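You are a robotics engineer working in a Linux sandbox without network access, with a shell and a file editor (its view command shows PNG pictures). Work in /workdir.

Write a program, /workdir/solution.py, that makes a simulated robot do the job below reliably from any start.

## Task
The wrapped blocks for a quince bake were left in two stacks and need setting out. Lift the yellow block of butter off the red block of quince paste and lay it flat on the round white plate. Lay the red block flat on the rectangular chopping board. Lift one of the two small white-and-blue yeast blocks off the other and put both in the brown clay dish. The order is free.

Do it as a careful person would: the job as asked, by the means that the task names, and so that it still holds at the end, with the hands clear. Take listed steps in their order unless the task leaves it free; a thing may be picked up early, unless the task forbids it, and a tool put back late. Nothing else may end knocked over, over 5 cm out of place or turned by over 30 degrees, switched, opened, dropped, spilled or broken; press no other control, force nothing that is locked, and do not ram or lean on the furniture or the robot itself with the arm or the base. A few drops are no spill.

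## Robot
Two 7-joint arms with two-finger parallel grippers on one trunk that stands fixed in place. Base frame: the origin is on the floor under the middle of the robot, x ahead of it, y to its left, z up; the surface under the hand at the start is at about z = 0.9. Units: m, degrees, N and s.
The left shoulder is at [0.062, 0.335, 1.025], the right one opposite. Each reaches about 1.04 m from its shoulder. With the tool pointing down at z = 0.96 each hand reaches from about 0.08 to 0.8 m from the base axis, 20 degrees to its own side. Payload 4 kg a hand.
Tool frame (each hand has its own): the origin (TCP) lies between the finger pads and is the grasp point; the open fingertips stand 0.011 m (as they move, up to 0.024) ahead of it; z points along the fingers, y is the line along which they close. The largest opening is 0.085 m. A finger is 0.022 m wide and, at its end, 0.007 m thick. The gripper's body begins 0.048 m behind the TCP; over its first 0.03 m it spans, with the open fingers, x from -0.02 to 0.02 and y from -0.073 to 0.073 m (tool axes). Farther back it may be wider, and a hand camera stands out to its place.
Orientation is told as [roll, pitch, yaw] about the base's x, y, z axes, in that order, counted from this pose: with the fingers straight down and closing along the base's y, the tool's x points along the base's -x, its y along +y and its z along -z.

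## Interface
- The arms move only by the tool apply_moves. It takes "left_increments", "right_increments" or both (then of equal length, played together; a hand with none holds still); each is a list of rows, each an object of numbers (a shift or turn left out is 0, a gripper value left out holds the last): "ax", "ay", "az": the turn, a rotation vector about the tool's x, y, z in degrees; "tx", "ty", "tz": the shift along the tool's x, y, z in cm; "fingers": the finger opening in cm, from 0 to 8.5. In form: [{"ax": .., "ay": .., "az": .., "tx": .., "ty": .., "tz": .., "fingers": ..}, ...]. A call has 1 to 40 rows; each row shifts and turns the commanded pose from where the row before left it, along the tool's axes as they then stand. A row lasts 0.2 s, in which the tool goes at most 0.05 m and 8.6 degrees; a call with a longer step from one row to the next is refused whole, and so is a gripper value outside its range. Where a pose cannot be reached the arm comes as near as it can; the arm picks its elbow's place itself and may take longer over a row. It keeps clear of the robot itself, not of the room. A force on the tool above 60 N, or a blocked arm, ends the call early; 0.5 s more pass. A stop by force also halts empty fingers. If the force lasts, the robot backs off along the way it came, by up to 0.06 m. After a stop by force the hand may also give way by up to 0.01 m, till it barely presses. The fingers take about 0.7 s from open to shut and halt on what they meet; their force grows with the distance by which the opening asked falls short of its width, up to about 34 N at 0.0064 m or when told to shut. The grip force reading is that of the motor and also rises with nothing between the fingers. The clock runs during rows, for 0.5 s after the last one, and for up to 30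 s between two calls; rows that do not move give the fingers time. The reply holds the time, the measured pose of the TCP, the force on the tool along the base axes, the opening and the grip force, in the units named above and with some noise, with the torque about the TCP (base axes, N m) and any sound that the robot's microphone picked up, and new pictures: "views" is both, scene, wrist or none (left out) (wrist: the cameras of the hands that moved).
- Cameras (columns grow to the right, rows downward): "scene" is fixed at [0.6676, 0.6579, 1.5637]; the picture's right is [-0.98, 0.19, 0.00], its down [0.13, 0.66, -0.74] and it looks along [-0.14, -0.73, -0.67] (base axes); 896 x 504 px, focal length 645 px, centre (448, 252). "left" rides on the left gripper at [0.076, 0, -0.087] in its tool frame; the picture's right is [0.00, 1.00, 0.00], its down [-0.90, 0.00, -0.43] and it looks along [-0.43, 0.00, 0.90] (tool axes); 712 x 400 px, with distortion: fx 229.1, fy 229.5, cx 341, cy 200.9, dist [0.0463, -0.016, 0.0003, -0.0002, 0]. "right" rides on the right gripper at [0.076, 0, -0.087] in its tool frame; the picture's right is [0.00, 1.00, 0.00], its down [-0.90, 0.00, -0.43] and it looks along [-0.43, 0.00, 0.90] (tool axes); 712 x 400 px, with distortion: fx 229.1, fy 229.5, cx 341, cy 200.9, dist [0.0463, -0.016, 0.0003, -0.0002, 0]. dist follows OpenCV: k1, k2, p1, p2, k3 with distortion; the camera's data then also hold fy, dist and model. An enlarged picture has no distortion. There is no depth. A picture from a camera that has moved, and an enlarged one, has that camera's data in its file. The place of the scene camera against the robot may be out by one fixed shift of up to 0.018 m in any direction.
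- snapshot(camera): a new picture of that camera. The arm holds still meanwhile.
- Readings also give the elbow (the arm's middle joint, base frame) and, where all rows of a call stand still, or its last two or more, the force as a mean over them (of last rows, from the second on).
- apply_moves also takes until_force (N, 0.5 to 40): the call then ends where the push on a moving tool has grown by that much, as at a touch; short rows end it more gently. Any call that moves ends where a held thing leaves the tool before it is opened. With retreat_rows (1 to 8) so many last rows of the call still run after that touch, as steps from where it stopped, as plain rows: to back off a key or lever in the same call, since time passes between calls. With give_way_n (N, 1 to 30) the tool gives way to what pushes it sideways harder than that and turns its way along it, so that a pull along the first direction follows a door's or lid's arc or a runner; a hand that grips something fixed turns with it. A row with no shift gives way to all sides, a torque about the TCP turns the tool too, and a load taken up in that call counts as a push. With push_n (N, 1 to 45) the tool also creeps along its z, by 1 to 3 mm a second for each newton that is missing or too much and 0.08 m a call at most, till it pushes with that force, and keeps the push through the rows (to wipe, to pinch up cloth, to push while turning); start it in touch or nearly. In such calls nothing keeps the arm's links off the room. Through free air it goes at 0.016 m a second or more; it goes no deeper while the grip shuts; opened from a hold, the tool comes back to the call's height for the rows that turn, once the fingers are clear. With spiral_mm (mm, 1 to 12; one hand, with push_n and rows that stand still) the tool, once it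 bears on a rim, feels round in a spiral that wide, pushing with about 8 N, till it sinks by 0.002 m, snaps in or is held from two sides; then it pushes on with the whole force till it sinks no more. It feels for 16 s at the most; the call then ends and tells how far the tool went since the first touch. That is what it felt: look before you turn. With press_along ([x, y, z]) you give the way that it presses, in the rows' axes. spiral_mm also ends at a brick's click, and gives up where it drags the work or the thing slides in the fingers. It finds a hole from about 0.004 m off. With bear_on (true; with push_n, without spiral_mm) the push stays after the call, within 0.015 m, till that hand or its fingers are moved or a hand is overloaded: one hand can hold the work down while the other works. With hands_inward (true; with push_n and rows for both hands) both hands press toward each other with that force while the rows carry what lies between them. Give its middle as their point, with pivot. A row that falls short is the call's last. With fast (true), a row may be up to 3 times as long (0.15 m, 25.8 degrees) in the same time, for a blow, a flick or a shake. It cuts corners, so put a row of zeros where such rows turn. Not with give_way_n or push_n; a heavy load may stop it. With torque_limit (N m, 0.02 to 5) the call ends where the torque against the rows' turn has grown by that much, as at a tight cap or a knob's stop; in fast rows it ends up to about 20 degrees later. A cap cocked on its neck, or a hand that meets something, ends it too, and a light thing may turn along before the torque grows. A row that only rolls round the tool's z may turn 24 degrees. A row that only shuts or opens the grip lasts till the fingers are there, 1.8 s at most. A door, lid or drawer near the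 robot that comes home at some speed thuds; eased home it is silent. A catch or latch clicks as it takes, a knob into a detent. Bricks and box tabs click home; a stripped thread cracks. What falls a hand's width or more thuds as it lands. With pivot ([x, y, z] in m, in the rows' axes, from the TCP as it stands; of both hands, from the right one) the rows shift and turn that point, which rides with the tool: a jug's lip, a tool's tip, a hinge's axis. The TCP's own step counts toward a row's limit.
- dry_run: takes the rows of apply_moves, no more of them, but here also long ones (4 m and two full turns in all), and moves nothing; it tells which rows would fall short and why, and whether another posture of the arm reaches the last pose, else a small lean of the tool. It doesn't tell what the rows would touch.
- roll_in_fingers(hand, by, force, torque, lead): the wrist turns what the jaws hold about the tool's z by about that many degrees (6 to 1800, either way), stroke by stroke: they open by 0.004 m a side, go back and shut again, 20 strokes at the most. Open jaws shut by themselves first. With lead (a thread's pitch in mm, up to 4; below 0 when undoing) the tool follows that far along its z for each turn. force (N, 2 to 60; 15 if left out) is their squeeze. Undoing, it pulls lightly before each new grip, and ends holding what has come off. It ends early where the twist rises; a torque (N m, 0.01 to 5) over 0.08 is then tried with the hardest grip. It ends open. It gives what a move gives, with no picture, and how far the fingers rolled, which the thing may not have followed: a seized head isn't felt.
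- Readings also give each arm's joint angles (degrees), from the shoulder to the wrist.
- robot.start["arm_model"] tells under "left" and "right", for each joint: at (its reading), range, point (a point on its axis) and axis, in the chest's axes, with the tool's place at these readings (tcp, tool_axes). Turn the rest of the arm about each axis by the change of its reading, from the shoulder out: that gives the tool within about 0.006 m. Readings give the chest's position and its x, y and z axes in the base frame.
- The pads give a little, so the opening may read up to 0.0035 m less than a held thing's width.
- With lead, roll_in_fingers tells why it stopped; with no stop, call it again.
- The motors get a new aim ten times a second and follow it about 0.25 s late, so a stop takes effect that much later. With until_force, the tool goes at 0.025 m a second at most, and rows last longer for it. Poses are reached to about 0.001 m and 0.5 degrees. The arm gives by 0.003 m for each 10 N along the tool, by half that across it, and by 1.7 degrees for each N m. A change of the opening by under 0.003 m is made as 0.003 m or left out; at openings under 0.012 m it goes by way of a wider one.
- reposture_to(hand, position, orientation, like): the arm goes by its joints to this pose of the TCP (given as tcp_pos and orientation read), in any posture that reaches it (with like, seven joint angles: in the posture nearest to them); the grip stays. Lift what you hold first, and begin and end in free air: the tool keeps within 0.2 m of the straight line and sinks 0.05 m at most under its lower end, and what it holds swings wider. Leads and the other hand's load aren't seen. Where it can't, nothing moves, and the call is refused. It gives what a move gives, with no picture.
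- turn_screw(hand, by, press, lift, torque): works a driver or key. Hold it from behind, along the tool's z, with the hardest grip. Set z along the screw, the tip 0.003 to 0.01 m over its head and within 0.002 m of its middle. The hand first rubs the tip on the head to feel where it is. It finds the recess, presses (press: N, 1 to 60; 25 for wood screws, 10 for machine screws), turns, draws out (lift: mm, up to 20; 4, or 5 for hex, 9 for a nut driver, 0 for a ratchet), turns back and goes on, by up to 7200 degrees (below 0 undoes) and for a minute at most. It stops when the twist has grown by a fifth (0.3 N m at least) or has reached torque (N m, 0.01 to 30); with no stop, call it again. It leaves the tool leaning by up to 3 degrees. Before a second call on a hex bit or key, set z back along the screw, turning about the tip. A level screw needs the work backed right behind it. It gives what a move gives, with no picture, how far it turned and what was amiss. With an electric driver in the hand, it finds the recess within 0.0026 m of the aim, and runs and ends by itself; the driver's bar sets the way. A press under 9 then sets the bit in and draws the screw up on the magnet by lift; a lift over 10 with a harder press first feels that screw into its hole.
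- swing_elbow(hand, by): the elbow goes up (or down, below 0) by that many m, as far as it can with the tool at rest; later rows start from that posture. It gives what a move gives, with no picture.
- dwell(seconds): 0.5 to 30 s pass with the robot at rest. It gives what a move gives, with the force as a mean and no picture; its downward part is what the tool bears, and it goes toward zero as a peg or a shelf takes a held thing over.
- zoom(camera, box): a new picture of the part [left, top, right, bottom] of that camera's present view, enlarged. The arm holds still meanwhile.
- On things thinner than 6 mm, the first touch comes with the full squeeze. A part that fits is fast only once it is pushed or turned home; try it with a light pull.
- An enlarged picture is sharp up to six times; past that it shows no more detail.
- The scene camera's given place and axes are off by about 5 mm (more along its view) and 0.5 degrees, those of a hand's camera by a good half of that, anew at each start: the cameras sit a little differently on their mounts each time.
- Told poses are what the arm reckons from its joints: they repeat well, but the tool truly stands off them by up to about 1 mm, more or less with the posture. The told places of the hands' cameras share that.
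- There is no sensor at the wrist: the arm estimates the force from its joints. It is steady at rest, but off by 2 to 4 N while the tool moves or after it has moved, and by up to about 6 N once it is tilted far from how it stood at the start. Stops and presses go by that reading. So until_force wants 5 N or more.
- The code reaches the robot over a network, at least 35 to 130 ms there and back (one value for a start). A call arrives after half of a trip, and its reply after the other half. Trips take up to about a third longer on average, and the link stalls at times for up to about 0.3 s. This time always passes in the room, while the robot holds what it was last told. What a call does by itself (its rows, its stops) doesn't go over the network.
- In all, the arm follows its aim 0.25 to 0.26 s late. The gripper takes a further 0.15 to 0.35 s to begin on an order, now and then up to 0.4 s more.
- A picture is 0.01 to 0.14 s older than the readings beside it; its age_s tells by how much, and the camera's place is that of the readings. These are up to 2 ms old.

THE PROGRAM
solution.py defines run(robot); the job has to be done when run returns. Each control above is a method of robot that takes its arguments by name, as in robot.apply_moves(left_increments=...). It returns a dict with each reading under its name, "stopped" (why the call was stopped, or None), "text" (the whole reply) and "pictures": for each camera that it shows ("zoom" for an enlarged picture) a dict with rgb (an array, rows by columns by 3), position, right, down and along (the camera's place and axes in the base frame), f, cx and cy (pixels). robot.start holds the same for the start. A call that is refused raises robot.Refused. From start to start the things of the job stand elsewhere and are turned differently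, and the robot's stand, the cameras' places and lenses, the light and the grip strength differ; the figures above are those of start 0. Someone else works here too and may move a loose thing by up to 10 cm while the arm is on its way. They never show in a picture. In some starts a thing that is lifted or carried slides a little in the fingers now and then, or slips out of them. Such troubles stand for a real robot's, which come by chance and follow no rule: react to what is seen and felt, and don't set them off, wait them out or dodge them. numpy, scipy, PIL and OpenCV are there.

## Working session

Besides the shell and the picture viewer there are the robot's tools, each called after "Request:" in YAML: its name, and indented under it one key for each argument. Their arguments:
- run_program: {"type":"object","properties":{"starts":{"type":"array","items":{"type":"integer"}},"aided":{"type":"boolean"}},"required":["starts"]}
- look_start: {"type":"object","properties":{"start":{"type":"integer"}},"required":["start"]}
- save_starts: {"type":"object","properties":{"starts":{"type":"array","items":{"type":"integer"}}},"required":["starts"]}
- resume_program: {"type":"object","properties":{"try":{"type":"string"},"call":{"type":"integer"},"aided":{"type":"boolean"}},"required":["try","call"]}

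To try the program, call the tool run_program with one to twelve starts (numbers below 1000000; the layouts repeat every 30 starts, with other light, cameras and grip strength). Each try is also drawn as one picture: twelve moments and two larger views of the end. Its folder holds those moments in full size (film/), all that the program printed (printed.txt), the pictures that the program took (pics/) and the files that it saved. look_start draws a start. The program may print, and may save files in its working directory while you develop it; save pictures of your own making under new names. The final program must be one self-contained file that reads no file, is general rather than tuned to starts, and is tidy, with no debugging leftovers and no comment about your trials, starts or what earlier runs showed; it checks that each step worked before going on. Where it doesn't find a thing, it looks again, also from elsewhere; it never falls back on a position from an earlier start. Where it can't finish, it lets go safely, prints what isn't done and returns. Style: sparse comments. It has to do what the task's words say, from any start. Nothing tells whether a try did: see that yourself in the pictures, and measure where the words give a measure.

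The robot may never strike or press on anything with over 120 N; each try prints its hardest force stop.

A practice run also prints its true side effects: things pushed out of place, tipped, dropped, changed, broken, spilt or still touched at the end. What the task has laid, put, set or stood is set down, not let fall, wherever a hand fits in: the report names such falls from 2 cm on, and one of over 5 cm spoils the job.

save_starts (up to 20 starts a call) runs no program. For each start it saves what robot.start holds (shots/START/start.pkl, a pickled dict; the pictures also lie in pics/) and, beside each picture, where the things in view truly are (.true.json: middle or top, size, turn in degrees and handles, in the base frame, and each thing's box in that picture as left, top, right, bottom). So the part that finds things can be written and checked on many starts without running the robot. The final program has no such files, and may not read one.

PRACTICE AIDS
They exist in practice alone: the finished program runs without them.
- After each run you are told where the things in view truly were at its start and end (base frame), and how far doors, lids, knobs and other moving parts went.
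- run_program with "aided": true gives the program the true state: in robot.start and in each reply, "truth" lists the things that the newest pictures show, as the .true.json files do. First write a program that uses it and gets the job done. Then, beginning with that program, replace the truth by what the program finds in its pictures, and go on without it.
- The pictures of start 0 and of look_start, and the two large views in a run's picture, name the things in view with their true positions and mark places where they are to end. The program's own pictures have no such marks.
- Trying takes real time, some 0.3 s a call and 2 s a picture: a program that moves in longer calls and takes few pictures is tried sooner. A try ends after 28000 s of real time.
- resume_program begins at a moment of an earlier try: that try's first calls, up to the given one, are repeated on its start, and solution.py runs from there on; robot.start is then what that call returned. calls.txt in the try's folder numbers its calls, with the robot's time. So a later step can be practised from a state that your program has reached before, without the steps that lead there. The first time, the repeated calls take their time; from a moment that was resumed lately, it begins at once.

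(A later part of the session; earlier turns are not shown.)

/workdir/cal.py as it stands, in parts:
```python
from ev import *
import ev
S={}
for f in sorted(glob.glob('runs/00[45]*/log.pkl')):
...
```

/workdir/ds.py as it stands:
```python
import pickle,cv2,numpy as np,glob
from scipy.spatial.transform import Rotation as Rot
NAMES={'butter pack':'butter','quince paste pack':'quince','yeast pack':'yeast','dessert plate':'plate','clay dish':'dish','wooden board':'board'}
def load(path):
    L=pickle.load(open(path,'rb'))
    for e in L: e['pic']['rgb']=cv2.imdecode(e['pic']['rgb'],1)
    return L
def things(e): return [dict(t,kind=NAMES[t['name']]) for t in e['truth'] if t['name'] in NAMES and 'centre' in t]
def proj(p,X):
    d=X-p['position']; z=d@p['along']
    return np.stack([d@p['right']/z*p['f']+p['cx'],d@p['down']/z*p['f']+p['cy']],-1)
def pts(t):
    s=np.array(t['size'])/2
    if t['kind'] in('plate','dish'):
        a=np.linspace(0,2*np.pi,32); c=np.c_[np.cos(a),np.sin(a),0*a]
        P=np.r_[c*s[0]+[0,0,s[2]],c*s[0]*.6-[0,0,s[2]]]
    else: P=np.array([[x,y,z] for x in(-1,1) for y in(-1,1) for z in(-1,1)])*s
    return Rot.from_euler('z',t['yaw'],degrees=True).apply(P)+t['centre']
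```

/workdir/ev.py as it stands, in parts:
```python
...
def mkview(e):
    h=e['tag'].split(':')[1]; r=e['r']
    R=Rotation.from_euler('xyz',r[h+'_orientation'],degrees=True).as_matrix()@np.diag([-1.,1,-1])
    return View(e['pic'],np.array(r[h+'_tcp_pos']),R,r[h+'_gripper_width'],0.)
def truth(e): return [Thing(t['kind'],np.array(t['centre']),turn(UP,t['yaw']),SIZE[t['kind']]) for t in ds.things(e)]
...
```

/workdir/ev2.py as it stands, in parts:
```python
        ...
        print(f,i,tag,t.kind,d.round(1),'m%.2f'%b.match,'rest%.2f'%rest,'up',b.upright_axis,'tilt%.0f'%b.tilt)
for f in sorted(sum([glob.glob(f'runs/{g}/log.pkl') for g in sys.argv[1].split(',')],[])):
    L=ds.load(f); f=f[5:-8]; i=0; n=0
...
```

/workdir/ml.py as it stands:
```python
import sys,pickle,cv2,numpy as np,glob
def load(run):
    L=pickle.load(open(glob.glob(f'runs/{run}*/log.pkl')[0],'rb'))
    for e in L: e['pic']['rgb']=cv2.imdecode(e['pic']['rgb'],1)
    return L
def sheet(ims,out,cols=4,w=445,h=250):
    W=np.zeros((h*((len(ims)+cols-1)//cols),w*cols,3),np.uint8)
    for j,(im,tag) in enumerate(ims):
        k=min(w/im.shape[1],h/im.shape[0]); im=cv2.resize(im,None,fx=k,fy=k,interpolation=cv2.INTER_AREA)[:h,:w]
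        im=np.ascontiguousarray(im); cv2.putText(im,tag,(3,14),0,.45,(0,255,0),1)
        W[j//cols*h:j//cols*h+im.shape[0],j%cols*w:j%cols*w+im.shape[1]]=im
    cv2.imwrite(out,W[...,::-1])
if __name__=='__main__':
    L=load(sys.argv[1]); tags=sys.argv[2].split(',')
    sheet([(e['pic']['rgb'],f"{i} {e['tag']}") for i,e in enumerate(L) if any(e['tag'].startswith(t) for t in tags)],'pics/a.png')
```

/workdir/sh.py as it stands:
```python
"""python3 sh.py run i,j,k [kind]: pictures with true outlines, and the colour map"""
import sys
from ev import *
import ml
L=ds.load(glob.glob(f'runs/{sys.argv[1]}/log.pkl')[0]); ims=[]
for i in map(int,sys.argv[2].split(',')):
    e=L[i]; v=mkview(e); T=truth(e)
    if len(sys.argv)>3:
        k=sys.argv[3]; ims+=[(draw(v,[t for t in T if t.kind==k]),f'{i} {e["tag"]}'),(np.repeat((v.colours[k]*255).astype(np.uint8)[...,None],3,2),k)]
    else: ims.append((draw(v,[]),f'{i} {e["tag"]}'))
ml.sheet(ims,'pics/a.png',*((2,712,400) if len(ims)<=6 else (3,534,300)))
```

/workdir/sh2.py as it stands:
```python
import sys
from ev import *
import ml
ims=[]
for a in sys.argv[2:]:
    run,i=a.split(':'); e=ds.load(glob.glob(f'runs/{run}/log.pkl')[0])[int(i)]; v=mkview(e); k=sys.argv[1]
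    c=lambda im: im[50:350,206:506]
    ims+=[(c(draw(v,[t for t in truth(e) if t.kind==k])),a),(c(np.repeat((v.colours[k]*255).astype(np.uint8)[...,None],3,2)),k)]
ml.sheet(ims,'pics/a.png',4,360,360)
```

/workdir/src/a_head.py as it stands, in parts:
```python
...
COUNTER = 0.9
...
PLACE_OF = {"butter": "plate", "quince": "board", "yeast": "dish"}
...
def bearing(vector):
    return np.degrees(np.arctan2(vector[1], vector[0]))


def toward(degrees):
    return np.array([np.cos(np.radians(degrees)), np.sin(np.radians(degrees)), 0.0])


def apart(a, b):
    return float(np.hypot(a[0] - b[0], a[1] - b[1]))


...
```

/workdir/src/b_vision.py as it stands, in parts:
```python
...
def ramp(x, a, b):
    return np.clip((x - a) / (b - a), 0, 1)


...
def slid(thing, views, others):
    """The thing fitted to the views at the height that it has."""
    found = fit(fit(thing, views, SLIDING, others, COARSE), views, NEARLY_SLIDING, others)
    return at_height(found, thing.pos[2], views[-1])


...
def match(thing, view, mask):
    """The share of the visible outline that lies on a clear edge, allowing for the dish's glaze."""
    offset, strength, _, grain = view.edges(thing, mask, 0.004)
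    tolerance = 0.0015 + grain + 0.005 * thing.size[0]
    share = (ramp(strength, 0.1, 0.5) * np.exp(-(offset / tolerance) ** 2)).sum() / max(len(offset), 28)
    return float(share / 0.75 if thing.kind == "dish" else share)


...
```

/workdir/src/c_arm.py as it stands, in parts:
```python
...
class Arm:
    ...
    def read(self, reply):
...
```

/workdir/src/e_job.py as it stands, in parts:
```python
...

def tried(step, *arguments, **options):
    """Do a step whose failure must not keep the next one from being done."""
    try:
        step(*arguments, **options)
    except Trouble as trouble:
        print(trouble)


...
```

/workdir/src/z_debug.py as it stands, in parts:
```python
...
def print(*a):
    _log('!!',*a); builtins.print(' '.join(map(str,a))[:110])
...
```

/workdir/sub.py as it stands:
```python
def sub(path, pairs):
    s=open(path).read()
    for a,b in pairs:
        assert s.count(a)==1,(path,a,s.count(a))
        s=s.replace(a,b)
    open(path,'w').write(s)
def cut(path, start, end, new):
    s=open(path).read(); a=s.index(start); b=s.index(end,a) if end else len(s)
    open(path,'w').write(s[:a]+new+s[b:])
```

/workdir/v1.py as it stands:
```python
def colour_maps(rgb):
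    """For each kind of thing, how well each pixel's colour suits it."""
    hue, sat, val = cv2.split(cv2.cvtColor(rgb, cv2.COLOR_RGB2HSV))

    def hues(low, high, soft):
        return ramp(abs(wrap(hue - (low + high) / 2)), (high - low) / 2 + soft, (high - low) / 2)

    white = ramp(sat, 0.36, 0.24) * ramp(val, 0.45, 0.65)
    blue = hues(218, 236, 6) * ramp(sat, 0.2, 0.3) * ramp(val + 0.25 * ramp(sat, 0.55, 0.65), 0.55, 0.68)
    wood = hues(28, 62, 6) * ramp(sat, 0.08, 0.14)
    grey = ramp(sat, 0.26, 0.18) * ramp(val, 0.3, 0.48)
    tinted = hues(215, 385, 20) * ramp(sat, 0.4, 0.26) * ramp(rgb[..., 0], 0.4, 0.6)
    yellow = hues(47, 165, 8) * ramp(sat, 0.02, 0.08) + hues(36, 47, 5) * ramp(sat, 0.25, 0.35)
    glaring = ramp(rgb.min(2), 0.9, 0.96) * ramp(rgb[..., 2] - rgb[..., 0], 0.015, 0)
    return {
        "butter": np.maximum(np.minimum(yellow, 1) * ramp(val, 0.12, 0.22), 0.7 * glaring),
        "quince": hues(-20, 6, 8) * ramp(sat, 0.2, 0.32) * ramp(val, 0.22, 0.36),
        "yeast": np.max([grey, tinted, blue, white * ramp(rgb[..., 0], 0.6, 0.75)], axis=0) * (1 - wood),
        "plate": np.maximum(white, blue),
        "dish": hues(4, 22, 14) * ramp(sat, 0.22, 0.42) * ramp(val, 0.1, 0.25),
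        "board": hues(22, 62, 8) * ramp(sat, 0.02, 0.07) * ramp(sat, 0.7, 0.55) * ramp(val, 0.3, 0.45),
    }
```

Request:
run_program:
  starts: [3,15,0,2,4,6,10,13,16,18,19]
  aided: true

```text
start 3: the program ran to its end; ended at 164 s after 115 calls; force stops 0; side effects: none; picture: runs/011_start3/film.png
truly, at the start (base frame, m): butter pack middle [0.45, 0.253, 0.97], turned -90.0 degrees; dessert plate top [0.409, 0.55, 0.904], turned -92.0 degrees; quince paste pack middle [0.45, 0.253, 0.925], turned 0.0 degrees; wooden board middle [0.664, 0.196, 0.909], turned 178.0 degrees; yeast pack middle [0.45, 0.093, 0.952], turned -90.0 degrees; clay dish top [0.497, -0.017, 0.906], turned -1.0 degrees; yeast pack middle [0.45, 0.093, 0.917], turned -90.0 degrees; clay dish middle [0.497, -0.017, 0.921], turned -1.0 degrees; dessert plate middle [0.409, 0.55, 0.91], turned -92.0 degrees; soap pump middle [0.804, 0.013, 1.054], slid to -0.0 (shut 0.0, open 0.018)
truly, at the end (base frame, m): butter pack middle [0.407, 0.55, 0.927], turned 15.0 degrees; dessert plate top [0.409, 0.55, 0.904], turned -92.0 degrees; quince paste pack middle [0.665, 0.196, 0.943], turned -1.0 degrees; wooden board middle [0.664, 0.196, 0.909], turned 178.0 degrees; yeast pack middle [0.511, -0.035, 0.923], turned -140.0 degrees; clay dish top [0.497, -0.017, 0.906], turned -1.0 degrees; yeast pack middle [0.481, 0.002, 0.923], turned -140.0 degrees; dessert plate middle [0.409, 0.55, 0.91], turned -92.0 degrees
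truly, parts that move: soap pump slides from 0 (shut) to 18 (open) mm: -0 at the start, -0 to -0 on the way, -0 at the end; wide top drawer slides from 0 (shut) to 400 (open) mm: 0 at the start, 0 to 0 on the way, 0 at the end; wide middle drawer slides from 0 (shut) to 400 (open) mm: 0 at the start, 0 to 0 on the way, 0 at the end; front right burner knob turns from 0 (shut) to 170 (open) degrees: 0 at the start, 0 to 0 on the way, 0 at the end
All four blocks are set out.

start 15: the program ran to its end; ended at 150 s after 112 calls; force stops 0; side effects: none; picture: runs/011_start15/film.png
truly, at the start (base frame, m): butter pack middle [0.446, -0.01, 0.97], turned -90.0 degrees; dessert plate top [0.451, 0.323, 0.904], turned -86.0 degrees; quince paste pack middle [0.446, -0.01, 0.925], turned 0.0 degrees; wooden board middle [0.74, 0.196, 0.909], turned -128.0 degrees; yeast pack middle [0.446, -0.17, 0.952], turned -90.0 degrees; clay dish top [0.56, -0.372, 0.906], turned 90.0 degrees; yeast pack middle [0.446, -0.17, 0.917], turned -90.0 degrees; dessert plate middle [0.451, 0.323, 0.91], turned -86.0 degrees; clay dish middle [0.56, -0.372, 0.921], turned 90.0 degrees; wide top drawer middle [0.609, 0.245, 0.734], slid to 0.0 (shut 0.0, open 0.4); serving spoon middle [0.674, 0.532, 1.066], turned -119.0 degrees
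truly, at the end (base frame, m): butter pack middle [0.45, 0.321, 0.929], turned 15.0 degrees; dessert plate top [0.451, 0.323, 0.904], turned -86.0 degrees; quince paste pack middle [0.741, 0.195, 0.943], turned -38.0 degrees; wooden board middle [0.74, 0.196, 0.909], turned -128.0 degrees; yeast pack middle [0.581, -0.368, 0.923], turned -80.0 degrees; clay dish top [0.56, -0.372, 0.906], turned 90.0 degrees; yeast pack middle [0.534, -0.376, 0.923], turned -80.0 degrees; dessert plate middle [0.451, 0.323, 0.91], turned -86.0 degrees; clay dish middle [0.56, -0.372, 0.921], turned 90.0 degrees
truly, parts that move: wide top drawer slides from 0 (shut) to 400 (open) mm: 0 at the start, 0 to 0 on the way, 0 at the end; soap pump slides from 0 (shut) to 18 (open) mm: -0 at the start, -0 to -0 on the way, -0 at the end; front right burner knob turns from 0 (shut) to 170 (open) degrees: 0 at the start, 0 to 0 on the way, 0 at the end; wide middle drawer slides from 0 (shut) to 400 (open) mm: 0 at the start, 0 to 0 on the way, 0 at the end; water filter lever turns from 0 (shut) to 80 (open) degrees: 0 at the start, 0 to 0 on the way, 0 at the end; tap lever turns from 0 (shut) to 28 (open) degrees: -0 at the start, -0 to -0 on the way, -0 at the end
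All four blocks are set out.

start 0: the program ran to its end; ended at 174 s after 141 calls; force stops 0; side effects: none; picture: runs/011_start0/film.png
truly, at the start (base frame, m): butter pack middle [0.58, 0.09, 0.97], turned -90.0 degrees; dessert plate top [0.574, 0.252, 0.904], turned 0.0 degrees; quince paste pack middle [0.58, 0.09, 0.925], turned 0.0 degrees; wooden board middle [0.81, 0.09, 0.909], turned -90.0 degrees; yeast pack middle [0.58, -0.07, 0.952], turned -90.0 degrees; clay dish top [0.751, -0.191, 0.906], turned 156.0 degrees; yeast pack middle [0.58, -0.07, 0.917], turned -90.0 degrees; dessert plate middle [0.574, 0.252, 0.91], turned 0.0 degrees; clay dish middle [0.751, -0.191, 0.921], turned 156.0 degrees
truly, at the end (base frame, m): butter pack middle [0.574, 0.253, 0.928], turned 0.0 degrees; dessert plate top [0.574, 0.252, 0.904], turned 0.0 degrees; quince paste pack middle [0.81, 0.091, 0.943], turned 0.0 degrees; wooden board middle [0.81, 0.09, 0.909], turned -90.0 degrees; yeast pack middle [0.772, -0.193, 0.923], turned -90.0 degrees; clay dish top [0.751, -0.191, 0.906], turned 156.0 degrees; yeast pack middle [0.723, -0.192, 0.923], turned -90.0 degrees
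truly, parts that move: wide top drawer slides from 0 (shut) to 400 (open) mm: 0 at the start, 0 to 0 on the way, 0 at the end; soap pump slides from 0 (shut) to 18 (open) mm: -0 at the start, -0 to -0 on the way, -0 at the end; wide middle drawer slides from 0 (shut) to 400 (open) mm: 0 at the start, 0 to 0 on the way, 0 at the end; water filter lever turns from 0 (shut) to 80 (open) degrees: 0 at the start, 0 to 0 on the way, 0 at the end; tap temperature collar turns from 0 (shut) to 60 (open) degrees: 0 at the start, 0 to 0 on the way, 0 at the end; tap lever turns from 0 (shut) to 28 (open) degrees: -0 at the start, -0 to -0 on the way, -0 at the end
quince: it is not where it was
quince: stopped in row 13 (left hand): the held thing left the tool; the commanded pose is now the measured on
All four blocks are set out.

start 2: the program ran to its end; ended at 144 s after 110 calls; force stops 0; side effects: none; picture: runs/011_start2/film.png
truly, at the start (base frame, m): butter pack middle [0.5, 0.186, 0.97], turned -90.0 degrees; dessert plate top [0.491, 0.393, 0.904], turned 155.0 degrees; quince paste pack middle [0.5, 0.186, 0.925], turned 0.0 degrees; wooden board middle [0.73, 0.186, 0.909], turned -90.0 degrees; yeast pack middle [0.5, 0.026, 0.952], turned -90.0 degrees; clay dish top [0.656, -0.259, 0.906], turned -46.0 degrees; yeast pack middle [0.5, 0.026, 0.917], turned -90.0 degrees; dessert plate middle [0.491, 0.393, 0.91], turned 155.0 degrees; clay dish middle [0.656, -0.259, 0.921], turned -46.0 degrees
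truly, at the end (base frame, m): butter pack middle [0.49, 0.394, 0.929], turned 30.0 degrees; dessert plate top [0.491, 0.393, 0.904], turned 155.0 degrees; quince paste pack middle [0.73, 0.184, 0.943], turned 0.0 degrees; wooden board middle [0.73, 0.186, 0.909], turned -90.0 degrees; yeast pack middle [0.678, -0.259, 0.923], turned -180.0 degrees; clay dish top [0.656, -0.259, 0.906], turned -46.0 degrees; yeast pack middle [0.63, -0.26, 0.923], turned 180.0 degrees; dessert plate middle [0.491, 0.393, 0.91], turned 155.0 degrees
truly, parts that move: wide top drawer slides from 0 (shut) to 400 (open) mm: 0 at the start, 0 to 0 on the way, 0 at the end; soap pump slides from 0 (shut) to 18 (open) mm: -0 at the start, -0 to -0 on the way, -0 at the end; front right burner knob turns from 0 (shut) to 170 (open) degrees: 0 at the start, 0 to 0 on the way, 0 at the end; wide middle drawer slides from 0 (shut) to 400 (open) mm: 0 at the start, 0 to 0 on the way, 0 at the end; tap lever turns from 0 (shut) to 28 (open) degrees: -0 at the start, -0 to -0 on the way, -0 at the end
All four blocks are set out.

start 4: the program ran to its end; ended at 138 s after 112 calls; force stops 0; side effects: none; picture: runs/011_start4/film.png
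truly, at the start (base frame, m): butter pack middle [0.493, -0.01, 0.97], turned -90.0 degrees; dessert plate top [0.506, 0.338, 0.904], turned 8.0 degrees; quince paste pack middle [0.493, -0.01, 0.925], turned 0.0 degrees; wooden board middle [0.753, 0.198, 0.909], turned -83.0 degrees; yeast pack middle [0.493, -0.17, 0.952], turned -90.0 degrees; clay dish top [0.532, -0.343, 0.906], turned 41.0 degrees; yeast pack middle [0.493, -0.17, 0.917], turned -90.0 degrees; clay dish middle [0.532, -0.343, 0.921], turned 41.0 degrees; dessert plate middle [0.506, 0.338, 0.91], turned 8.0 degrees; soap pump middle [0.847, -0.25, 1.054], slid to -0.0 (shut 0.0, open 0.018)
truly, at the end (base frame, m): butter pack middle [0.506, 0.338, 0.926], turned -15.0 degrees; dessert plate top [0.506, 0.338, 0.904], turned 8.0 degrees; quince paste pack middle [0.754, 0.198, 0.943], turned 7.0 degrees; wooden board middle [0.753, 0.198, 0.909], turned -83.0 degrees; yeast pack middle [0.554, -0.351, 0.923], turned -110.0 degrees; clay dish top [0.532, -0.343, 0.906], turned 41.0 degrees; yeast pack middle [0.51, -0.335, 0.923], turned -109.0 degrees; dessert plate middle [0.506, 0.338, 0.91], turned 8.0 degrees; clay dish middle [0.532, -0.343, 0.921], turned 41.0 degrees
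truly, parts that move: soap pump slides from 0 (shut) to 18 (open) mm: -0 at the start, -0 to -0 on the way, -0 at the end; wide top drawer slides from 0 (shut) to 400 (open) mm: 0 at the start, 0 to 0 on the way, 0 at the end; front right burner knob turns from 0 (shut) to 170 (open) degrees: 0 at the start, 0 to 0 on the way, 0 at the end; wide middle drawer slides from 0 (shut) to 400 (open) mm: 0 at the start, 0 to 0 on the way, 0 at the end; water filter lever turns from 0 (shut) to 80 (open) degrees: 0 at the start, 0 to 0 on the way, 0 at the end
All four blocks are set out.

start 6: the program ran to its end; ended at 145 s after 114 calls; force stops 0; side effects: none; picture: runs/011_start6/film.png
truly, at the start (base frame, m): butter pack middle [0.55, 0.083, 0.97], turned -90.0 degrees; dessert plate top [0.538, 0.447, 0.904], turned -168.0 degrees; quince paste pack middle [0.55, 0.083, 0.925], turned 0.0 degrees; wooden board middle [0.78, 0.083, 0.909], turned -90.0 degrees; yeast pack middle [0.55, -0.077, 0.952], turned -90.0 degrees; clay dish top [0.582, -0.293, 0.906], turned 30.0 degrees; yeast pack middle [0.55, -0.077, 0.917], turned -90.0 degrees; clay dish middle [0.582, -0.293, 0.921], turned 30.0 degrees; dessert plate middle [0.538, 0.447, 0.91], turned -168.0 degrees
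truly, at the end (base frame, m): butter pack middle [0.539, 0.447, 0.928], turned 0.0 degrees; dessert plate top [0.538, 0.447, 0.904], turned -168.0 degrees; quince paste pack middle [0.779, 0.082, 0.943], turned 0.0 degrees; wooden board middle [0.78, 0.083, 0.909], turned -90.0 degrees; yeast pack middle [0.604, -0.292, 0.923], turned -90.0 degrees; clay dish top [0.582, -0.293, 0.906], turned 30.0 degrees; yeast pack middle [0.555, -0.29, 0.923], turned -89.0 degrees
truly, parts that move: wide top drawer slides from 0 (shut) to 400 (open) mm: 0 at the start, 0 to 0 on the way, 0 at the end; soap pump slides from 0 (shut) to 18 (open) mm: -0 at the start, -0 to -0 on the way, -0 at the end; front right burner knob turns from 0 (shut) to 170 (open) degrees: 0 at the start, 0 to 0 on the way, 0 at the end
All four blocks are set out.

start 10: the program ran to its end; ended at 159 s after 122 calls; force stops 0; side effects: none; picture: runs/011_start10/film.png
truly, at the start (base frame, m): butter pack middle [0.55, 0.157, 0.97], turned -90.0 degrees; dessert plate top [0.495, 0.543, 0.904], turned -89.0 degrees; quince paste pack middle [0.55, 0.157, 0.925], turned 0.0 degrees; wooden board middle [0.78, 0.157, 0.909], turned -90.0 degrees; yeast pack middle [0.55, -0.003, 0.952], turned -90.0 degrees; clay dish top [0.505, -0.273, 0.906], turned 110.0 degrees; yeast pack middle [0.55, -0.003, 0.917], turned -90.0 degrees; clay dish middle [0.505, -0.273, 0.921], turned 110.0 degrees
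truly, at the end (base frame, m): butter pack middle [0.494, 0.543, 0.928], turned 45.0 degrees; dessert plate top [0.495, 0.543, 0.904], turned -89.0 degrees; quince paste pack middle [0.78, 0.156, 0.943], turned 0.0 degrees; wooden board middle [0.78, 0.157, 0.909], turned -90.0 degrees; yeast pack middle [0.528, -0.281, 0.923], turned -100.0 degrees; clay dish top [0.505, -0.273, 0.906], turned 110.0 degrees; yeast pack middle [0.48, -0.274, 0.923], turned -100.0 degrees; clay dish middle [0.505, -0.273, 0.921], turned 110.0 degrees
truly, parts that move: wide top drawer slides from 0 (shut) to 400 (open) mm: 0 at the start, 0 to 0 on the way, 0 at the end; soap pump slides from 0 (shut) to 18 (open) mm: -0 at the start, -0 to -0 on the way, -0 at the end; front right burner knob turns from 0 (shut) to 170 (open) degrees: 0 at the start, 0 to 0 on the way, 0 at the end; water filter lever turns from 0 (shut) to 80 (open) degrees: 0 at the start, 0 to 0 on the way, 0 at the end
quince: it is not where it was
All four blocks are set out.

start 13: the program crashed; ended at 38 s after 20 calls; force stops 0; side effects: butter pack is still touched; picture: runs/011_start13/film.png
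truly, at the start (base frame, m): butter pack middle [0.46, 0.09, 0.97], turned -90.0 degrees; dessert plate top [0.548, 0.379, 0.904], turned 97.0 degrees; quince paste pack middle [0.46, 0.09, 0.925], turned 0.0 degrees; wooden board middle [0.695, 0.068, 0.909], turned -15.0 degrees; yeast pack middle [0.46, -0.07, 0.952], turned -90.0 degrees; clay dish top [0.459, -0.287, 0.906], turned -54.0 degrees; yeast pack middle [0.46, -0.07, 0.917], turned -90.0 degrees; clay dish middle [0.459, -0.287, 0.921], turned -54.0 degrees; dessert plate middle [0.548, 0.379, 0.91], turned 97.0 degrees
truly, at the end (base frame, m): butter pack middle [0.462, 0.09, 1.002], turned -89.0 degrees; dessert plate top [0.548, 0.379, 0.904], turned 97.0 degrees; quince paste pack middle [0.46, 0.09, 0.925], turned 0.0 degrees; wooden board middle [0.695, 0.068, 0.909], turned -15.0 degrees; yeast pack middle [0.46, -0.07, 0.952], turned -90.0 degrees; clay dish top [0.459, -0.287, 0.906], turned -54.0 degrees; yeast pack middle [0.46, -0.07, 0.917], turned -90.0 degrees; dessert plate middle [0.548, 0.379, 0.91], turned 97.0 degrees; clay dish middle [0.459, -0.287, 0.921], turned -54.0 degrees; wide top drawer middle [0.609, 0.345, 0.734], slid to 0.0 (shut 0.0, open 0.4); soap pump middle [0.814, -0.15, 1.054], slid to -0.0 (shut 0.0, open 0.018); soap dispenser middle [0.824, -0.146, 0.961], turned -70.0 degrees
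truly, parts that move: wide top drawer slides from 0 (shut) to 400 (open) mm: 0 at the start, 0 to 0 on the way, 0 at the end; soap pump slides from 0 (shut) to 18 (open) mm: -0 at the start, -0 to -0 on the way, -0 at the end
butter: the plate is not where it was
Traceback (most recent call last):
  File "solution.py", line 1155, in run
    try: _run(_Robot(robot))
         ~~~~^^^^^^^^^^^^^^^
  File "solution.py", line 1090, in run
    job.set_out(name)
    ~~~~~~~~~~~^^^^^^
  File "solution.py", line 1143, in g
    r=f(self,*a,**k)
  File "solution.py", line 1064, in set_out
    self.recover()
    ~~~~~~~~~~~~^^
  File "solution.py", line 1048, in recover
    tried(self.carry, [(np.append(arm.pos[:2], COUNTER + 0.015), arm.rot)], step=0.003, touch=6)
    ~~~~~^^^^^^^^^^^^^^^^^^^^^^^^^^^^^^^^^^^^^^^^^^^^^^^^^^^^^^^^^^^^^^^^^^^^^^^^^^^^^^^^^^^^^^^
TypeError: tried() got multiple values for argument 'step'

start 16: the program ran to its end; ended at 157 s after 123 calls; force stops 0; side effects: none; picture: runs/011_start16/film.png
truly, at the start (base frame, m): butter pack middle [0.55, 0.08, 0.97], turned -90.0 degrees; dessert plate top [0.718, 0.375, 0.904], turned -112.0 degrees; quince paste pack middle [0.55, 0.08, 0.925], turned 0.0 degrees; wooden board middle [0.761, 0.073, 0.909], turned -90.0 degrees; yeast pack middle [0.55, -0.08, 0.952], turned -90.0 degrees; clay dish top [0.537, -0.198, 0.906], turned 79.0 degrees; yeast pack middle [0.55, -0.08, 0.917], turned -90.0 degrees; clay dish middle [0.537, -0.198, 0.921], turned 79.0 degrees; dessert plate middle [0.718, 0.375, 0.91], turned -112.0 degrees
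truly, at the end (base frame, m): butter pack middle [0.717, 0.376, 0.926], turned 0.0 degrees; dessert plate top [0.718, 0.375, 0.904], turned -112.0 degrees; quince paste pack middle [0.749, 0.074, 0.943], turned 0.0 degrees; wooden board middle [0.761, 0.073, 0.909], turned -90.0 degrees; yeast pack middle [0.557, -0.189, 0.923], turned -60.0 degrees; clay dish top [0.537, -0.198, 0.906], turned 79.0 degrees; yeast pack middle [0.518, -0.212, 0.923], turned -150.0 degrees
truly, parts that move: wide top drawer slides from 0 (shut) to 400 (open) mm: 0 at the start, 0 to 0 on the way, 0 at the end; soap pump slides from 0 (shut) to 18 (open) mm: -0 at the start, -0 to -0 on the way, -0 at the end; wide middle drawer slides from 0 (shut) to 400 (open) mm: 0 at the start, 0 to 0 on the way, 0 at the end
quince: it is not where it was
All four blocks are set out.

start 18: the program ran to its end; ended at 136 s after 111 calls; force stops 0; side effects: none; picture: runs/011_start18/film.png
truly, at the start (base frame, m): butter pack middle [0.5, 0.002, 0.97], turned -90.0 degrees; dessert plate top [0.623, 0.375, 0.904], turned -80.0 degrees; quince paste pack middle [0.5, 0.002, 0.925], turned 0.0 degrees; wooden board middle [0.68, 0.107, 0.909], turned -88.0 degrees; yeast pack middle [0.5, -0.158, 0.952], turned -90.0 degrees; clay dish top [0.694, -0.263, 0.906], turned -131.0 degrees; yeast pack middle [0.5, -0.158, 0.917], turned -90.0 degrees; dessert plate middle [0.623, 0.375, 0.91], turned -80.0 degrees; wide top drawer middle [0.609, 0.295, 0.734], slid to 0.0 (shut 0.0, open 0.4); clay dish middle [0.694, -0.263, 0.921], turned -131.0 degrees
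truly, at the end (base frame, m): butter pack middle [0.622, 0.371, 0.927], turned 0.0 degrees; dessert plate top [0.623, 0.375, 0.904], turned -80.0 degrees; quince paste pack middle [0.68, 0.103, 0.943], turned 2.0 degrees; wooden board middle [0.68, 0.107, 0.909], turned -88.0 degrees; yeast pack middle [0.717, -0.264, 0.923], turned -90.0 degrees; clay dish top [0.694, -0.263, 0.906], turned -131.0 degrees; yeast pack middle [0.669, -0.266, 0.923], turned -90.0 degrees
truly, parts that move: wide top drawer slides from 0 (shut) to 400 (open) mm: 0 at the start, 0 to 0 on the way, 0 at the end; soap pump slides from 0 (shut) to 18 (open) mm: -0 at the start, -0 to -0 on the way, -0 at the end; wide middle drawer slides from 0 (shut) to 400 (open) mm: 0 at the start, 0 to 0 on the way, 0 at the end; water filter lever turns from 0 (shut) to 80 (open) degrees: 0 at the start, 0 to 0 on the way, 0 at the end; tap lever turns from 0 (shut) to 28 (open) degrees: -0 at the start, -0 to -0 on the way, -0 at the end
All four blocks are set out.

start 19: the program ran to its end; ended at 147 s after 108 calls; force stops 0; side effects: none; picture: runs/011_start19/film.png
truly, at the start (base frame, m): butter pack middle [0.5, 0.227, 0.97], turned -90.0 degrees; dessert plate top [0.642, 0.402, 0.904], turned 94.0 degrees; quince paste pack middle [0.5, 0.227, 0.925], turned 0.0 degrees; wooden board middle [0.71, 0.184, 0.909], turned 179.0 degrees; yeast pack middle [0.5, 0.067, 0.952], turned -90.0 degrees; clay dish top [0.577, -0.232, 0.906], turned 84.0 degrees; yeast pack middle [0.5, 0.067, 0.917], turned -90.0 degrees; clay dish middle [0.577, -0.232, 0.921], turned 84.0 degrees; soap pump middle [0.854, -0.013, 1.054], slid to -0.0 (shut 0.0, open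 0.018)
truly, at the end (base frame, m): butter pack middle [0.641, 0.399, 0.927], turned -1.0 degrees; dessert plate top [0.642, 0.402, 0.904], turned 94.0 degrees; quince paste pack middle [0.709, 0.181, 0.943], turned -1.0 degrees; wooden board middle [0.71, 0.184, 0.909], turned 179.0 degrees; yeast pack middle [0.6, -0.232, 0.923], turned -180.0 degrees; clay dish top [0.577, -0.232, 0.906], turned 84.0 degrees; yeast pack middle [0.552, -0.232, 0.923], turned 180.0 degrees
truly, parts that move: soap pump slides from 0 (shut) to 18 (open) mm: -0 at the start, -0 to -0 on the way, -0 at the end; wide top drawer slides from 0 (shut) to 400 (open) mm: 0 at the start, 0 to 0 on the way, 0 at the end; wide middle drawer slides from 0 (shut) to 400 (open) mm: 0 at the start, 0 to 0 on the way, 0 at the end
All four blocks are set out.
```

```bash
cd /workdir && sed -i 's/def tried(step, \*arguments, \*\*options):/def tried(action, *arguments, **options):/; s/        step(\*arguments, \*\*options)/        action(*arguments, **options)/' src/e_job.py; grep -v "cpu" runs/011_start13/log.txt | cut -c1-170 | sed -n '/survey plate/,$p' | head -50; python3 sh.py 011_start13 0,7 plate
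```

```text
  survey plate plate [0.5459 0.3812 0.9075] up2 tilt0 yaw-5 m0.99 | err [-2.1  2.2 -2.5] true yaw97 tilt0
  survey board board [0.7055 0.0693 0.9085] up2 tilt0 yaw165 m0.98 | err [10.5  1.3 -0.5] true yaw-15 tilt0
  survey dish dish [ 0.4643 -0.2884  0.92  ] up2 tilt0 yaw7 m1.07 | err [ 5.3 -1.4 -1. ] true yaw-54 tilt0
  survey butter butter [0.4588 0.0919 0.97  ] up2 tilt0 yaw91 m0.85 | err [-1.2  1.9  0. ] true yaw-90 tilt0
  survey first yeast yeast [ 0.4657 -0.0708  0.9555] up2 tilt0 yaw91 m0.95 | err [ 5.7 -0.8  3.5] true yaw-90 tilt0
>> set_out ['butter']
   mv l 8  t 16.9 [0.3503, 0.1207, 1.0794] [-0.3, 25.0, 143.5] w 0.0851 0.0 F [0.6, 0.9, 1.1] elb [-0.046, 0.2961, 1.4311] j67 [53.7, 23.0]  
   pic 2 ['locate'] [103, 14, 494, 234]
   mv l 2  t 18.0 [0.4183, 0.1163, 1.0805] [0.1, 25.1, 148.3] w 0.0851 0.0 F [0.2, 0.2, 0.9] elb [0.0399, 0.3292, 1.4451] j67 [49.5, 6.3]  
   pic 3 ['locate'] [146, 75, 534, 293]
     cand butter [0.4599 0.0914 0.9697] up2 tilt0 yaw90 m0.95 | err [-0.1  1.4 -0.3] true yaw-90 tilt0
     cand butter [0.4599 0.0914 0.9697] up2 tilt0 yaw90 m0.95 | err [-0.1  1.4 -0.3] true yaw-90 tilt0
     cand butter [0.4696 0.0913 0.9603] up1 tilt0 yaw90 m0.71 | err [ 9.6  1.3 -9.7] true yaw-90 tilt0
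   locate  butter [0.4599 0.0914 0.97  ] up2 tilt0 yaw90 m0.95 | err [-0.1  1.4  0. ] true yaw-90 tilt0 
>> pick ['butter']
   mv l 1  t 19.2 [0.4178, 0.1165, 1.0805] [0.0, 25.3, 148.3] w 0.0851 0.1 F [0.1, 0.5, 1.0] elb [0.038, 0.3278, 1.4451] j67 [49.2, 6.5]  
   mv l 9  t 21.5 [0.46, 0.1139, 1.0195] [0.6, 24.9, 90.4] w 0.0851 0.1 F [1.0, 0.2, 1.5] elb [0.2261, 0.426, 1.3989] j67 [58.3, 63.7]  
   pic 4 ['seen_by'] [123, 91, 558, 335]
   seen_by  butter [0.4615 0.0904 0.97  ] up2 tilt0 yaw90 m0.99 | err [1.5 0.4 0. ] true yaw-90 tilt0 ['trim', -0.6, 0.0]
   mv l 1  t 22.4 [0.4618, 0.1105, 1.0181] [-0.4, 24.8, 90.1] w 0.0851 0.0 F [0.4, 0.9, 2.2] elb [0.2252, 0.4241, 1.4008] j67 [57.1, 63.4]  
   mv l 10 8 t 24.9 [0.4614, 0.0923, 0.9762] [0.3, 24.9, 90.3] w 0.0851 0.0 F [0.5, 1.6, 1.5] elb [0.2529, 0.417, 1.3881] j67 [50.2, 61.1]  
   pic 5 ['seen_by'] [43, 65, 639, 400]
   seen_by  butter [0.4614 0.0898 0.97  ] up2 tilt0 yaw90 m0.99 | err [ 1.4 -0.2  0. ] true yaw-90 tilt0 ['trim', -1.3, 0.0]
   mv l 1  t 27.1 [0.4613, 0.0928, 0.976] [0.1, 25.1, 90.2] w 0.0584 11.7 F [0.9, 1.6, 1.1] elb [0.253, 0.4188, 1.388] j67 [49.9, 61.5]  
   mv l 1  t 28.4 [0.4613, 0.0928, 0.9759] [0.1, 25.1, 90.2] w 0.0579 17.5 F [0.8, 1.7, 1.1] elb [0.253, 0.4188, 1.388] j67 [49.9, 61.4]  
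   pic 6 ['remember'] [0, 0, 712, 400]
>> put ['butter']
   mv l 22  t 33.5 [0.5435, 0.3803, 0.976] [-0.1, 24.9, -165.1] w 0.0579 17.1 F [-0.4, 2.0, -1.8] elb [0.1578, 0.3579, 1.433] j67 [32.5, -25.4]  
   pic 7 ['check_load'] [0, 0, 712, 400]
   in-hand best 0.69 at [4. 8.] unslid 0.64
     cand plate [0.5386 0.3831 0.9075] up2 tilt0 yaw-18 m0.68 | err [-9.4  4.1 -2.5] true yaw97 tilt0
   refit False plate [0.5459 0.3812 0.9075] up2 tilt0 yaw-5 m0.99 | err [-2.1  2.2 -2.5] true yaw97 tilt0 
   check_load  butter [0.5459 0.3809 0.9618] up2 tilt0 yaw-165 m0.99 | err [-0.1 -0.1 -1.2] true yaw15 tilt3 
!! butter: the plate is not where it was
   mv l 21  t 38.4 [0.4621, 0.092, 1.0204] [0.2, 24.8, 90.6] w 0.0579 17.6 F [0.7, 1.3, -1.1] elb [0.2309, 0.409, 1.4009] j67 [57.4, 61.9]  
```

View /workdir/pics/a.png

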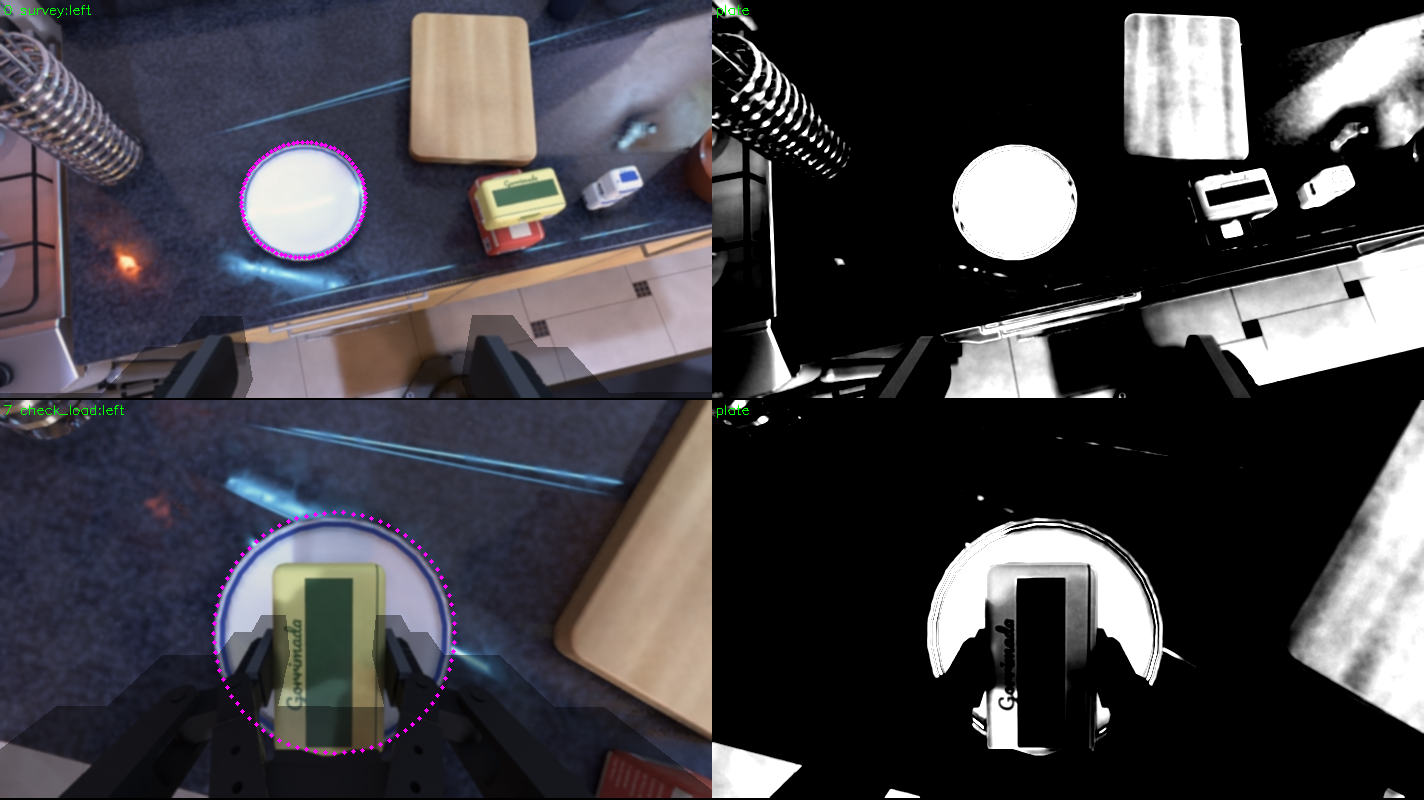

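```bash
cd /workdir && for f in runs/011*/log.txt; do echo $f $(grep "locate  butter" $f | tail -1 | cut -c18-150); done; cat > ev3.py <<'E'
"""places in check_load / locate views"""
import sys
from ev import *
if len(sys.argv)>3: exec(open(sys.argv[3]).read())
import re
rng=np.random.default_rng(0); S={}
for f in sorted(sum([glob.glob(f'runs/{g}/log.pkl') for g in sys.argv[1].split(',')],[])):
    L=ds.load(f); txt=open(f[:-3]+'txt').read().split('\n'); trims={}; tr=[0,0]
    for l in txt:
        m=re.search(r"\['trim', (.*), (.*)\]",l)
        if m: tr=[float(m[1]),float(m[2])]
        m=re.match(r"   pic (\d+)",l)
        if m: trims[int(m[1])]=tr
    for i,e in enumerate(L):
        if not e['tag'].startswith('check_load'): continue
        h=e['tag'].split(':')[1]; v=mkview(e); v.eye=v.eye+v.axes[2]*trims[i][h=='right']/1000
        T=truth(e); tcp=np.array(e['r'][h+'_tcp_pos']); P=[t for t in T if t.kind not in PLACE_OF]; B=[t for t in T if t.kind in PLACE_OF]
        if not P: continue
        t=min(P,key=lambda t:apart(t.pos,tcp))
        if t.kind not in sys.argv[2] or apart(t.pos,tcp)>.05: continue
        low=min(B,key=lambda b:apart(b.pos,tcp)).bottom<.925
        g=replace(t,pos=np.append(t.pos[:2]+rng.normal(0,.003,2),COUNTER+t.size[2]/2))
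        b=slid(g,[v],B); d=(b.pos-t.pos)[:2]*1000; a=Rotation.from_euler('xyz',e['r'][h+'_orientation'],degrees=True).as_matrix()@[-1,0,0]; a=toward(bearing(a))[:2]
        S.setdefault((t.kind,bool(low)),[]).append([d@a,d@[-a[1],a[0]],b.match])
        if np.hypot(*d)>5 or b.match<.75: print(f[5:-8],i,t.kind,low,d.round(1),round(b.match,2))
np.set_printoptions(suppress=True,precision=2)
for k,s in sorted(S.items()): s=np.array(s); print(k,len(s),'mean',s.mean(0),'sd',s.std(0),'min',s.min(0),'max',s.max(0))
E
python3 ev3.py '009*,010*,011*' plate,dish,board
```

```text
runs/011_start0/log.txt [0.5716 0.2543 0.929 ] up2 tilt0 yaw0 m0.98 | err [-2.4 1.3 1. ] true yaw0 tilt0
runs/011_start10/log.txt [0.4933 0.5427 0.929 ] up2 tilt0 yaw45 m0.98 | err [-0.7 -0.3 1. ] true yaw45 tilt0
runs/011_start13/log.txt [0.4599 0.0914 0.97 ] up2 tilt0 yaw90 m0.95 | err [-0.1 1.4 0. ] true yaw-90 tilt0
runs/011_start15/log.txt [0.4504 0.3198 0.929 ] up2 tilt0 yaw15 m0.98 | err [ 0.4 -1.2 0. ] true yaw15 tilt1
runs/011_start16/log.txt [0.7171 0.3768 0.929 ] up2 tilt0 yaw0 m0.97 | err [0.1 0.8 3. ] true yaw0 tilt3
runs/011_start18/log.txt [0.6206 0.3675 0.929 ] up2 tilt0 yaw-0 m0.98 | err [-1.4 -3.5 2. ] true yaw0 tilt3
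runs/011_start19/log.txt [0.6434 0.3964 0.929 ] up2 tilt0 yaw-1 m0.97 | err [ 2.4 -2.6 2. ] true yaw-1 tilt3
runs/011_start2/log.txt [0.4884 0.3917 0.929 ] up2 tilt0 yaw30 m0.98 | err [-1.6 -2.3 0. ] true yaw30 tilt0
runs/011_start3/log.txt [0.4049 0.5501 0.929 ] up2 tilt0 yaw15 m0.97 | err [-2.1 0.1 2. ] true yaw15 tilt3
runs/011_start4/log.txt [0.5069 0.3376 0.929 ] up2 tilt0 yaw165 m0.88 | err [ 0.9 -0.4 3. ] true yaw-15 tilt4
runs/011_start6/log.txt [0.5418 0.4462 0.929 ] up2 tilt0 yaw0 m0.92 | err [ 2.8 -0.8 1. ] true yaw0 tilt0
010_start9 13 plate False [-6.   5.9] 0.54
010_start9 14 plate True [ 3.7 -4. ] 0.76
011_start10 7 plate False [-1.2  1.2] 0.68
011_start10 39 dish False [-0.1 -5.3] 1.25
011_start13 7 plate False [-10.4   3.1] 0.68
011_start19 8 plate True [-7.1  2.2] 0.76
('board', False) 23 mean [-0.44 -0.49  0.96] sd [2.03 1.59 0.06] min [-3.16 -3.77  0.81] max [3.28 1.79 1.  ]
('board', True) 23 mean [-0.37 -0.5   0.99] sd [1.91 1.59 0.  ] min [-2.8  -3.85  0.98] max [3.26 2.09 1.  ]
('dish', False) 48 mean [-0.81 -0.68  1.16] sd [1.93 1.48 0.09] min [-4.45 -5.18  0.84] max [2.39 2.73 1.32]
('dish', True) 46 mean [-0.8  -0.56  1.18] sd [1.76 1.43 0.15] min [-4.01 -4.39  0.85] max [2.46 2.33 1.32]
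('plate', False) 25 mean [-1.66  0.25  0.9 ] sd [2.25 2.23 0.11] min [-9.23 -3.3   0.54] max [1.42 5.93 0.99]
('plate', True) 23 mean [-1.05 -0.21  0.93] sd [2.15 1.85 0.07] min [-7.14 -3.95  0.76] max [3.76 2.24 0.99]
```

```bash
cd /workdir && for v in a b c d; do python3 - $v <<'E'
import sys
s=open('v1.py').read()
new={'a':'np.maximum(white, hues(218, 236, 6) * ramp(sat, 0.2, 0.3) * ramp(val + sat, 0.85, 1.05))',
'b':'np.max([white, grey, hues(218, 236, 6) * ramp(sat, 0.2, 0.3) * ramp(val + sat, 0.8, 0.95)],axis=0)',
'c':'np.max([white, grey, hues(218, 240, 6) * ramp(val + 0.5*sat, 0.6, 0.75)],axis=0)',
'd':'np.max([white, grey, blue],axis=0)'}[sys.argv[1]]
open('v2.py','w').write(s.replace('np.maximum(white, blue)',new))
E
echo == $v; python3 ev3.py '009*,010*,011*' plate v2.py; done
```

```text
== a
010_start9 13 plate False [ 0.4 -4.4] 0.64
010_start9 14 plate True [4.2 4.1] 0.74
011_start10 7 plate False [-1.1  1.2] 0.67
011_start19 8 plate True [-2.3  3. ] 0.62
('plate', False) 25 mean [-1.11 -0.3   0.91] sd [1.38 1.79 0.09] min [-3.49 -4.41  0.64] max [1.35 2.23 0.99]
('plate', True) 23 mean [-0.85  0.16  0.93] sd [1.79 1.92 0.09] min [-3.22 -3.36  0.62] max [4.18 4.1  0.99]
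== b
010_start9 13 plate False [ 0.4 -4.4] 0.64
010_start9 14 plate True [4.2 4.1] 0.74
011_start10 7 plate False [-1.1  1.2] 0.67
011_start19 8 plate True [-2.3  3. ] 0.62
('plate', False) 25 mean [-1.11 -0.3   0.91] sd [1.38 1.79 0.09] min [-3.49 -4.41  0.64] max [1.35 2.23 0.99]
('plate', True) 23 mean [-0.85  0.16  0.93] sd [1.79 1.92 0.09] min [-3.22 -3.36  0.62] max [4.18 4.1  0.99]
== c
010_start9 13 plate False [ 0.4 -4.4] 0.64
010_start9 14 plate True [4.2 4.1] 0.74
011_start10 7 plate False [-1.1  1.2] 0.67
011_start19 8 plate True [-2.3  3. ] 0.62
('plate', False) 25 mean [-1.11 -0.3   0.91] sd [1.38 1.79 0.09] min [-3.49 -4.41  0.64] max [1.35 2.23 0.99]
('plate', True) 23 mean [-0.85  0.16  0.93] sd [1.79 1.92 0.09] min [-3.22 -3.36  0.62] max [4.18 4.1  0.99]
== d
010_start9 13 plate False [ 0.4 -4.4] 0.64
010_start9 14 plate True [4.2 4.1] 0.74
011_start10 7 plate False [-1.1  1.2] 0.67
011_start19 8 plate True [-2.3  3. ] 0.62
('plate', False) 25 mean [-1.11 -0.3   0.91] sd [1.38 1.79 0.09] min [-3.49 -4.41  0.64] max [1.35 2.23 0.99]
('plate', True) 23 mean [-0.85  0.16  0.93] sd [1.79 1.92 0.09] min [-3.22 -3.36  0.62] max [4.18 4.1  0.99]
```

```bash
cd /workdir && python3 - <<'E'
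from sub import *
sub('ev3.py',[("if len(sys.argv)>3: exec(open(sys.argv[3]).read())","import ev\nif len(sys.argv)>3: exec(open(sys.argv[3]).read(),ev.__dict__); slid=ev.slid"),
("        g=replace(t,pos=np.append(t.pos[:2]+rng.normal(0,.003,2),COUNTER+t.size[2]/2))\n        b=slid(g,[v],B);","        for _ in range(4):\n          g=replace(t,pos=np.append(t.pos[:2]+rng.normal(0,.004,2),COUNTER+t.size[2]/2))\n          b=slid(g,[v],B);"),
("        S.setdefault","          S.setdefault"),("        if np.hypot(*d)>5 or b.match<.75: print(","          if np.hypot(*d)>5.5 or b.match<.7: print(")])
E
echo base; python3 ev3.py '009*,010*,011*' plate | tail -2
for v in a b c d; do python3 - $v <<'E'
import sys
s=open('v1.py').read()
new={'a':'np.maximum(white, hues(218, 236, 6) * ramp(sat, 0.2, 0.3) * ramp(val + sat, 0.85, 1.05))',
'b':'np.max([white, grey, hues(218, 236, 6) * ramp(sat, 0.2, 0.3) * ramp(val + sat, 0.8, 0.95)],axis=0)',
'c':'np.max([white, grey, hues(218, 240, 6) * ramp(val + 0.5*sat, 0.6, 0.75)],axis=0)',
'd':'np.max([white, grey, blue],axis=0)'}[sys.argv[1]]
open('v2.py','w').write(s.replace('np.maximum(white, blue)',new))
E
echo == $v; python3 ev3.py '009*,010*,011*' plate v2.py | tail -8; done; python3 sh2.py plate 010_start9:13 011_start10:7 011_start19:8 011_start13:7
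```

```text
base
('plate', False) 100 mean [-1.38 -0.15  0.91] sd [1.97 1.91 0.1 ] min [-9.32 -4.18  0.55] max [1.7  6.5  0.99]
('plate', True) 92 mean [-0.87  0.08  0.93] sd [2.14 2.01 0.08] min [-10.67  -3.36   0.65] max [4.16 5.33 0.99]
== a
010_start9 14 plate True [4.  4.1] 0.73
010_start9 14 plate True [4.1 4.6] 0.74
011_start10 7 plate False [-1.   1.3] 0.68
011_start10 7 plate False [-1.1  1.2] 0.68
011_start10 7 plate False [-1.1  1.2] 0.68
011_start10 7 plate False [-1.1  1.3] 0.66
('plate', False) 100 mean [-1.14 -0.17  0.91] sd [1.48 1.73 0.08] min [-3.53 -3.59  0.66] max [1.44 4.9  0.99]
('plate', True) 92 mean [-0.67 -0.06  0.94] sd [1.76 1.86 0.06] min [-3.26 -3.29  0.73] max [4.19 4.62 0.99]
== b
('plate', False) 100 mean [-0.92 -0.11  0.95] sd [1.58 1.57 0.03] min [-3.63 -3.26  0.86] max [2.66 2.23 0.98]
('plate', True) 92 mean [-0.54 -0.27  0.96] sd [1.68 1.68 0.02] min [-3.22 -3.35  0.91] max [3.39 2.49 0.99]
== c
010_start9 13 plate False [-0.8  5.8] 0.67
011_start10 7 plate False [-9.   2.2] 0.67
011_start10 7 plate False [-9.   2.1] 0.65
011_start10 7 plate False [-9.   1.7] 0.66
('plate', False) 100 mean [-1.09  0.12  0.95] sd [1.66 2.13 0.06] min [-5.14 -3.34  0.65] max [2.53 7.88 0.99]
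('plate', True) 92 mean [-0.56 -0.27  0.97] sd [1.67 1.69 0.02] min [-3.3  -3.44  0.91] max [3.35 2.34 0.99]
== d
011_start10 7 plate False [-8.9  2. ] 0.67
011_start10 7 plate False [-9.   1.8] 0.67
011_start10 7 plate False [-8.7  2.1] 0.66
011_start10 7 plate False [-8.9  1.6] 0.68
011_start16 8 plate True [-2.1  2.6] 0.69
011_start3 7 plate False [-9.9  2.9] 0.7
('plate', False) 100 mean [-1.4   0.04  0.93] sd [1.87 2.34 0.09] min [-8.86 -3.61  0.66] max [1.69 7.69 0.98]
('plate', True) 92 mean [-0.55 -0.31  0.96] sd [1.68 1.69 0.04] min [-3.1  -3.37  0.69] max [3.32 2.57 0.99]
```

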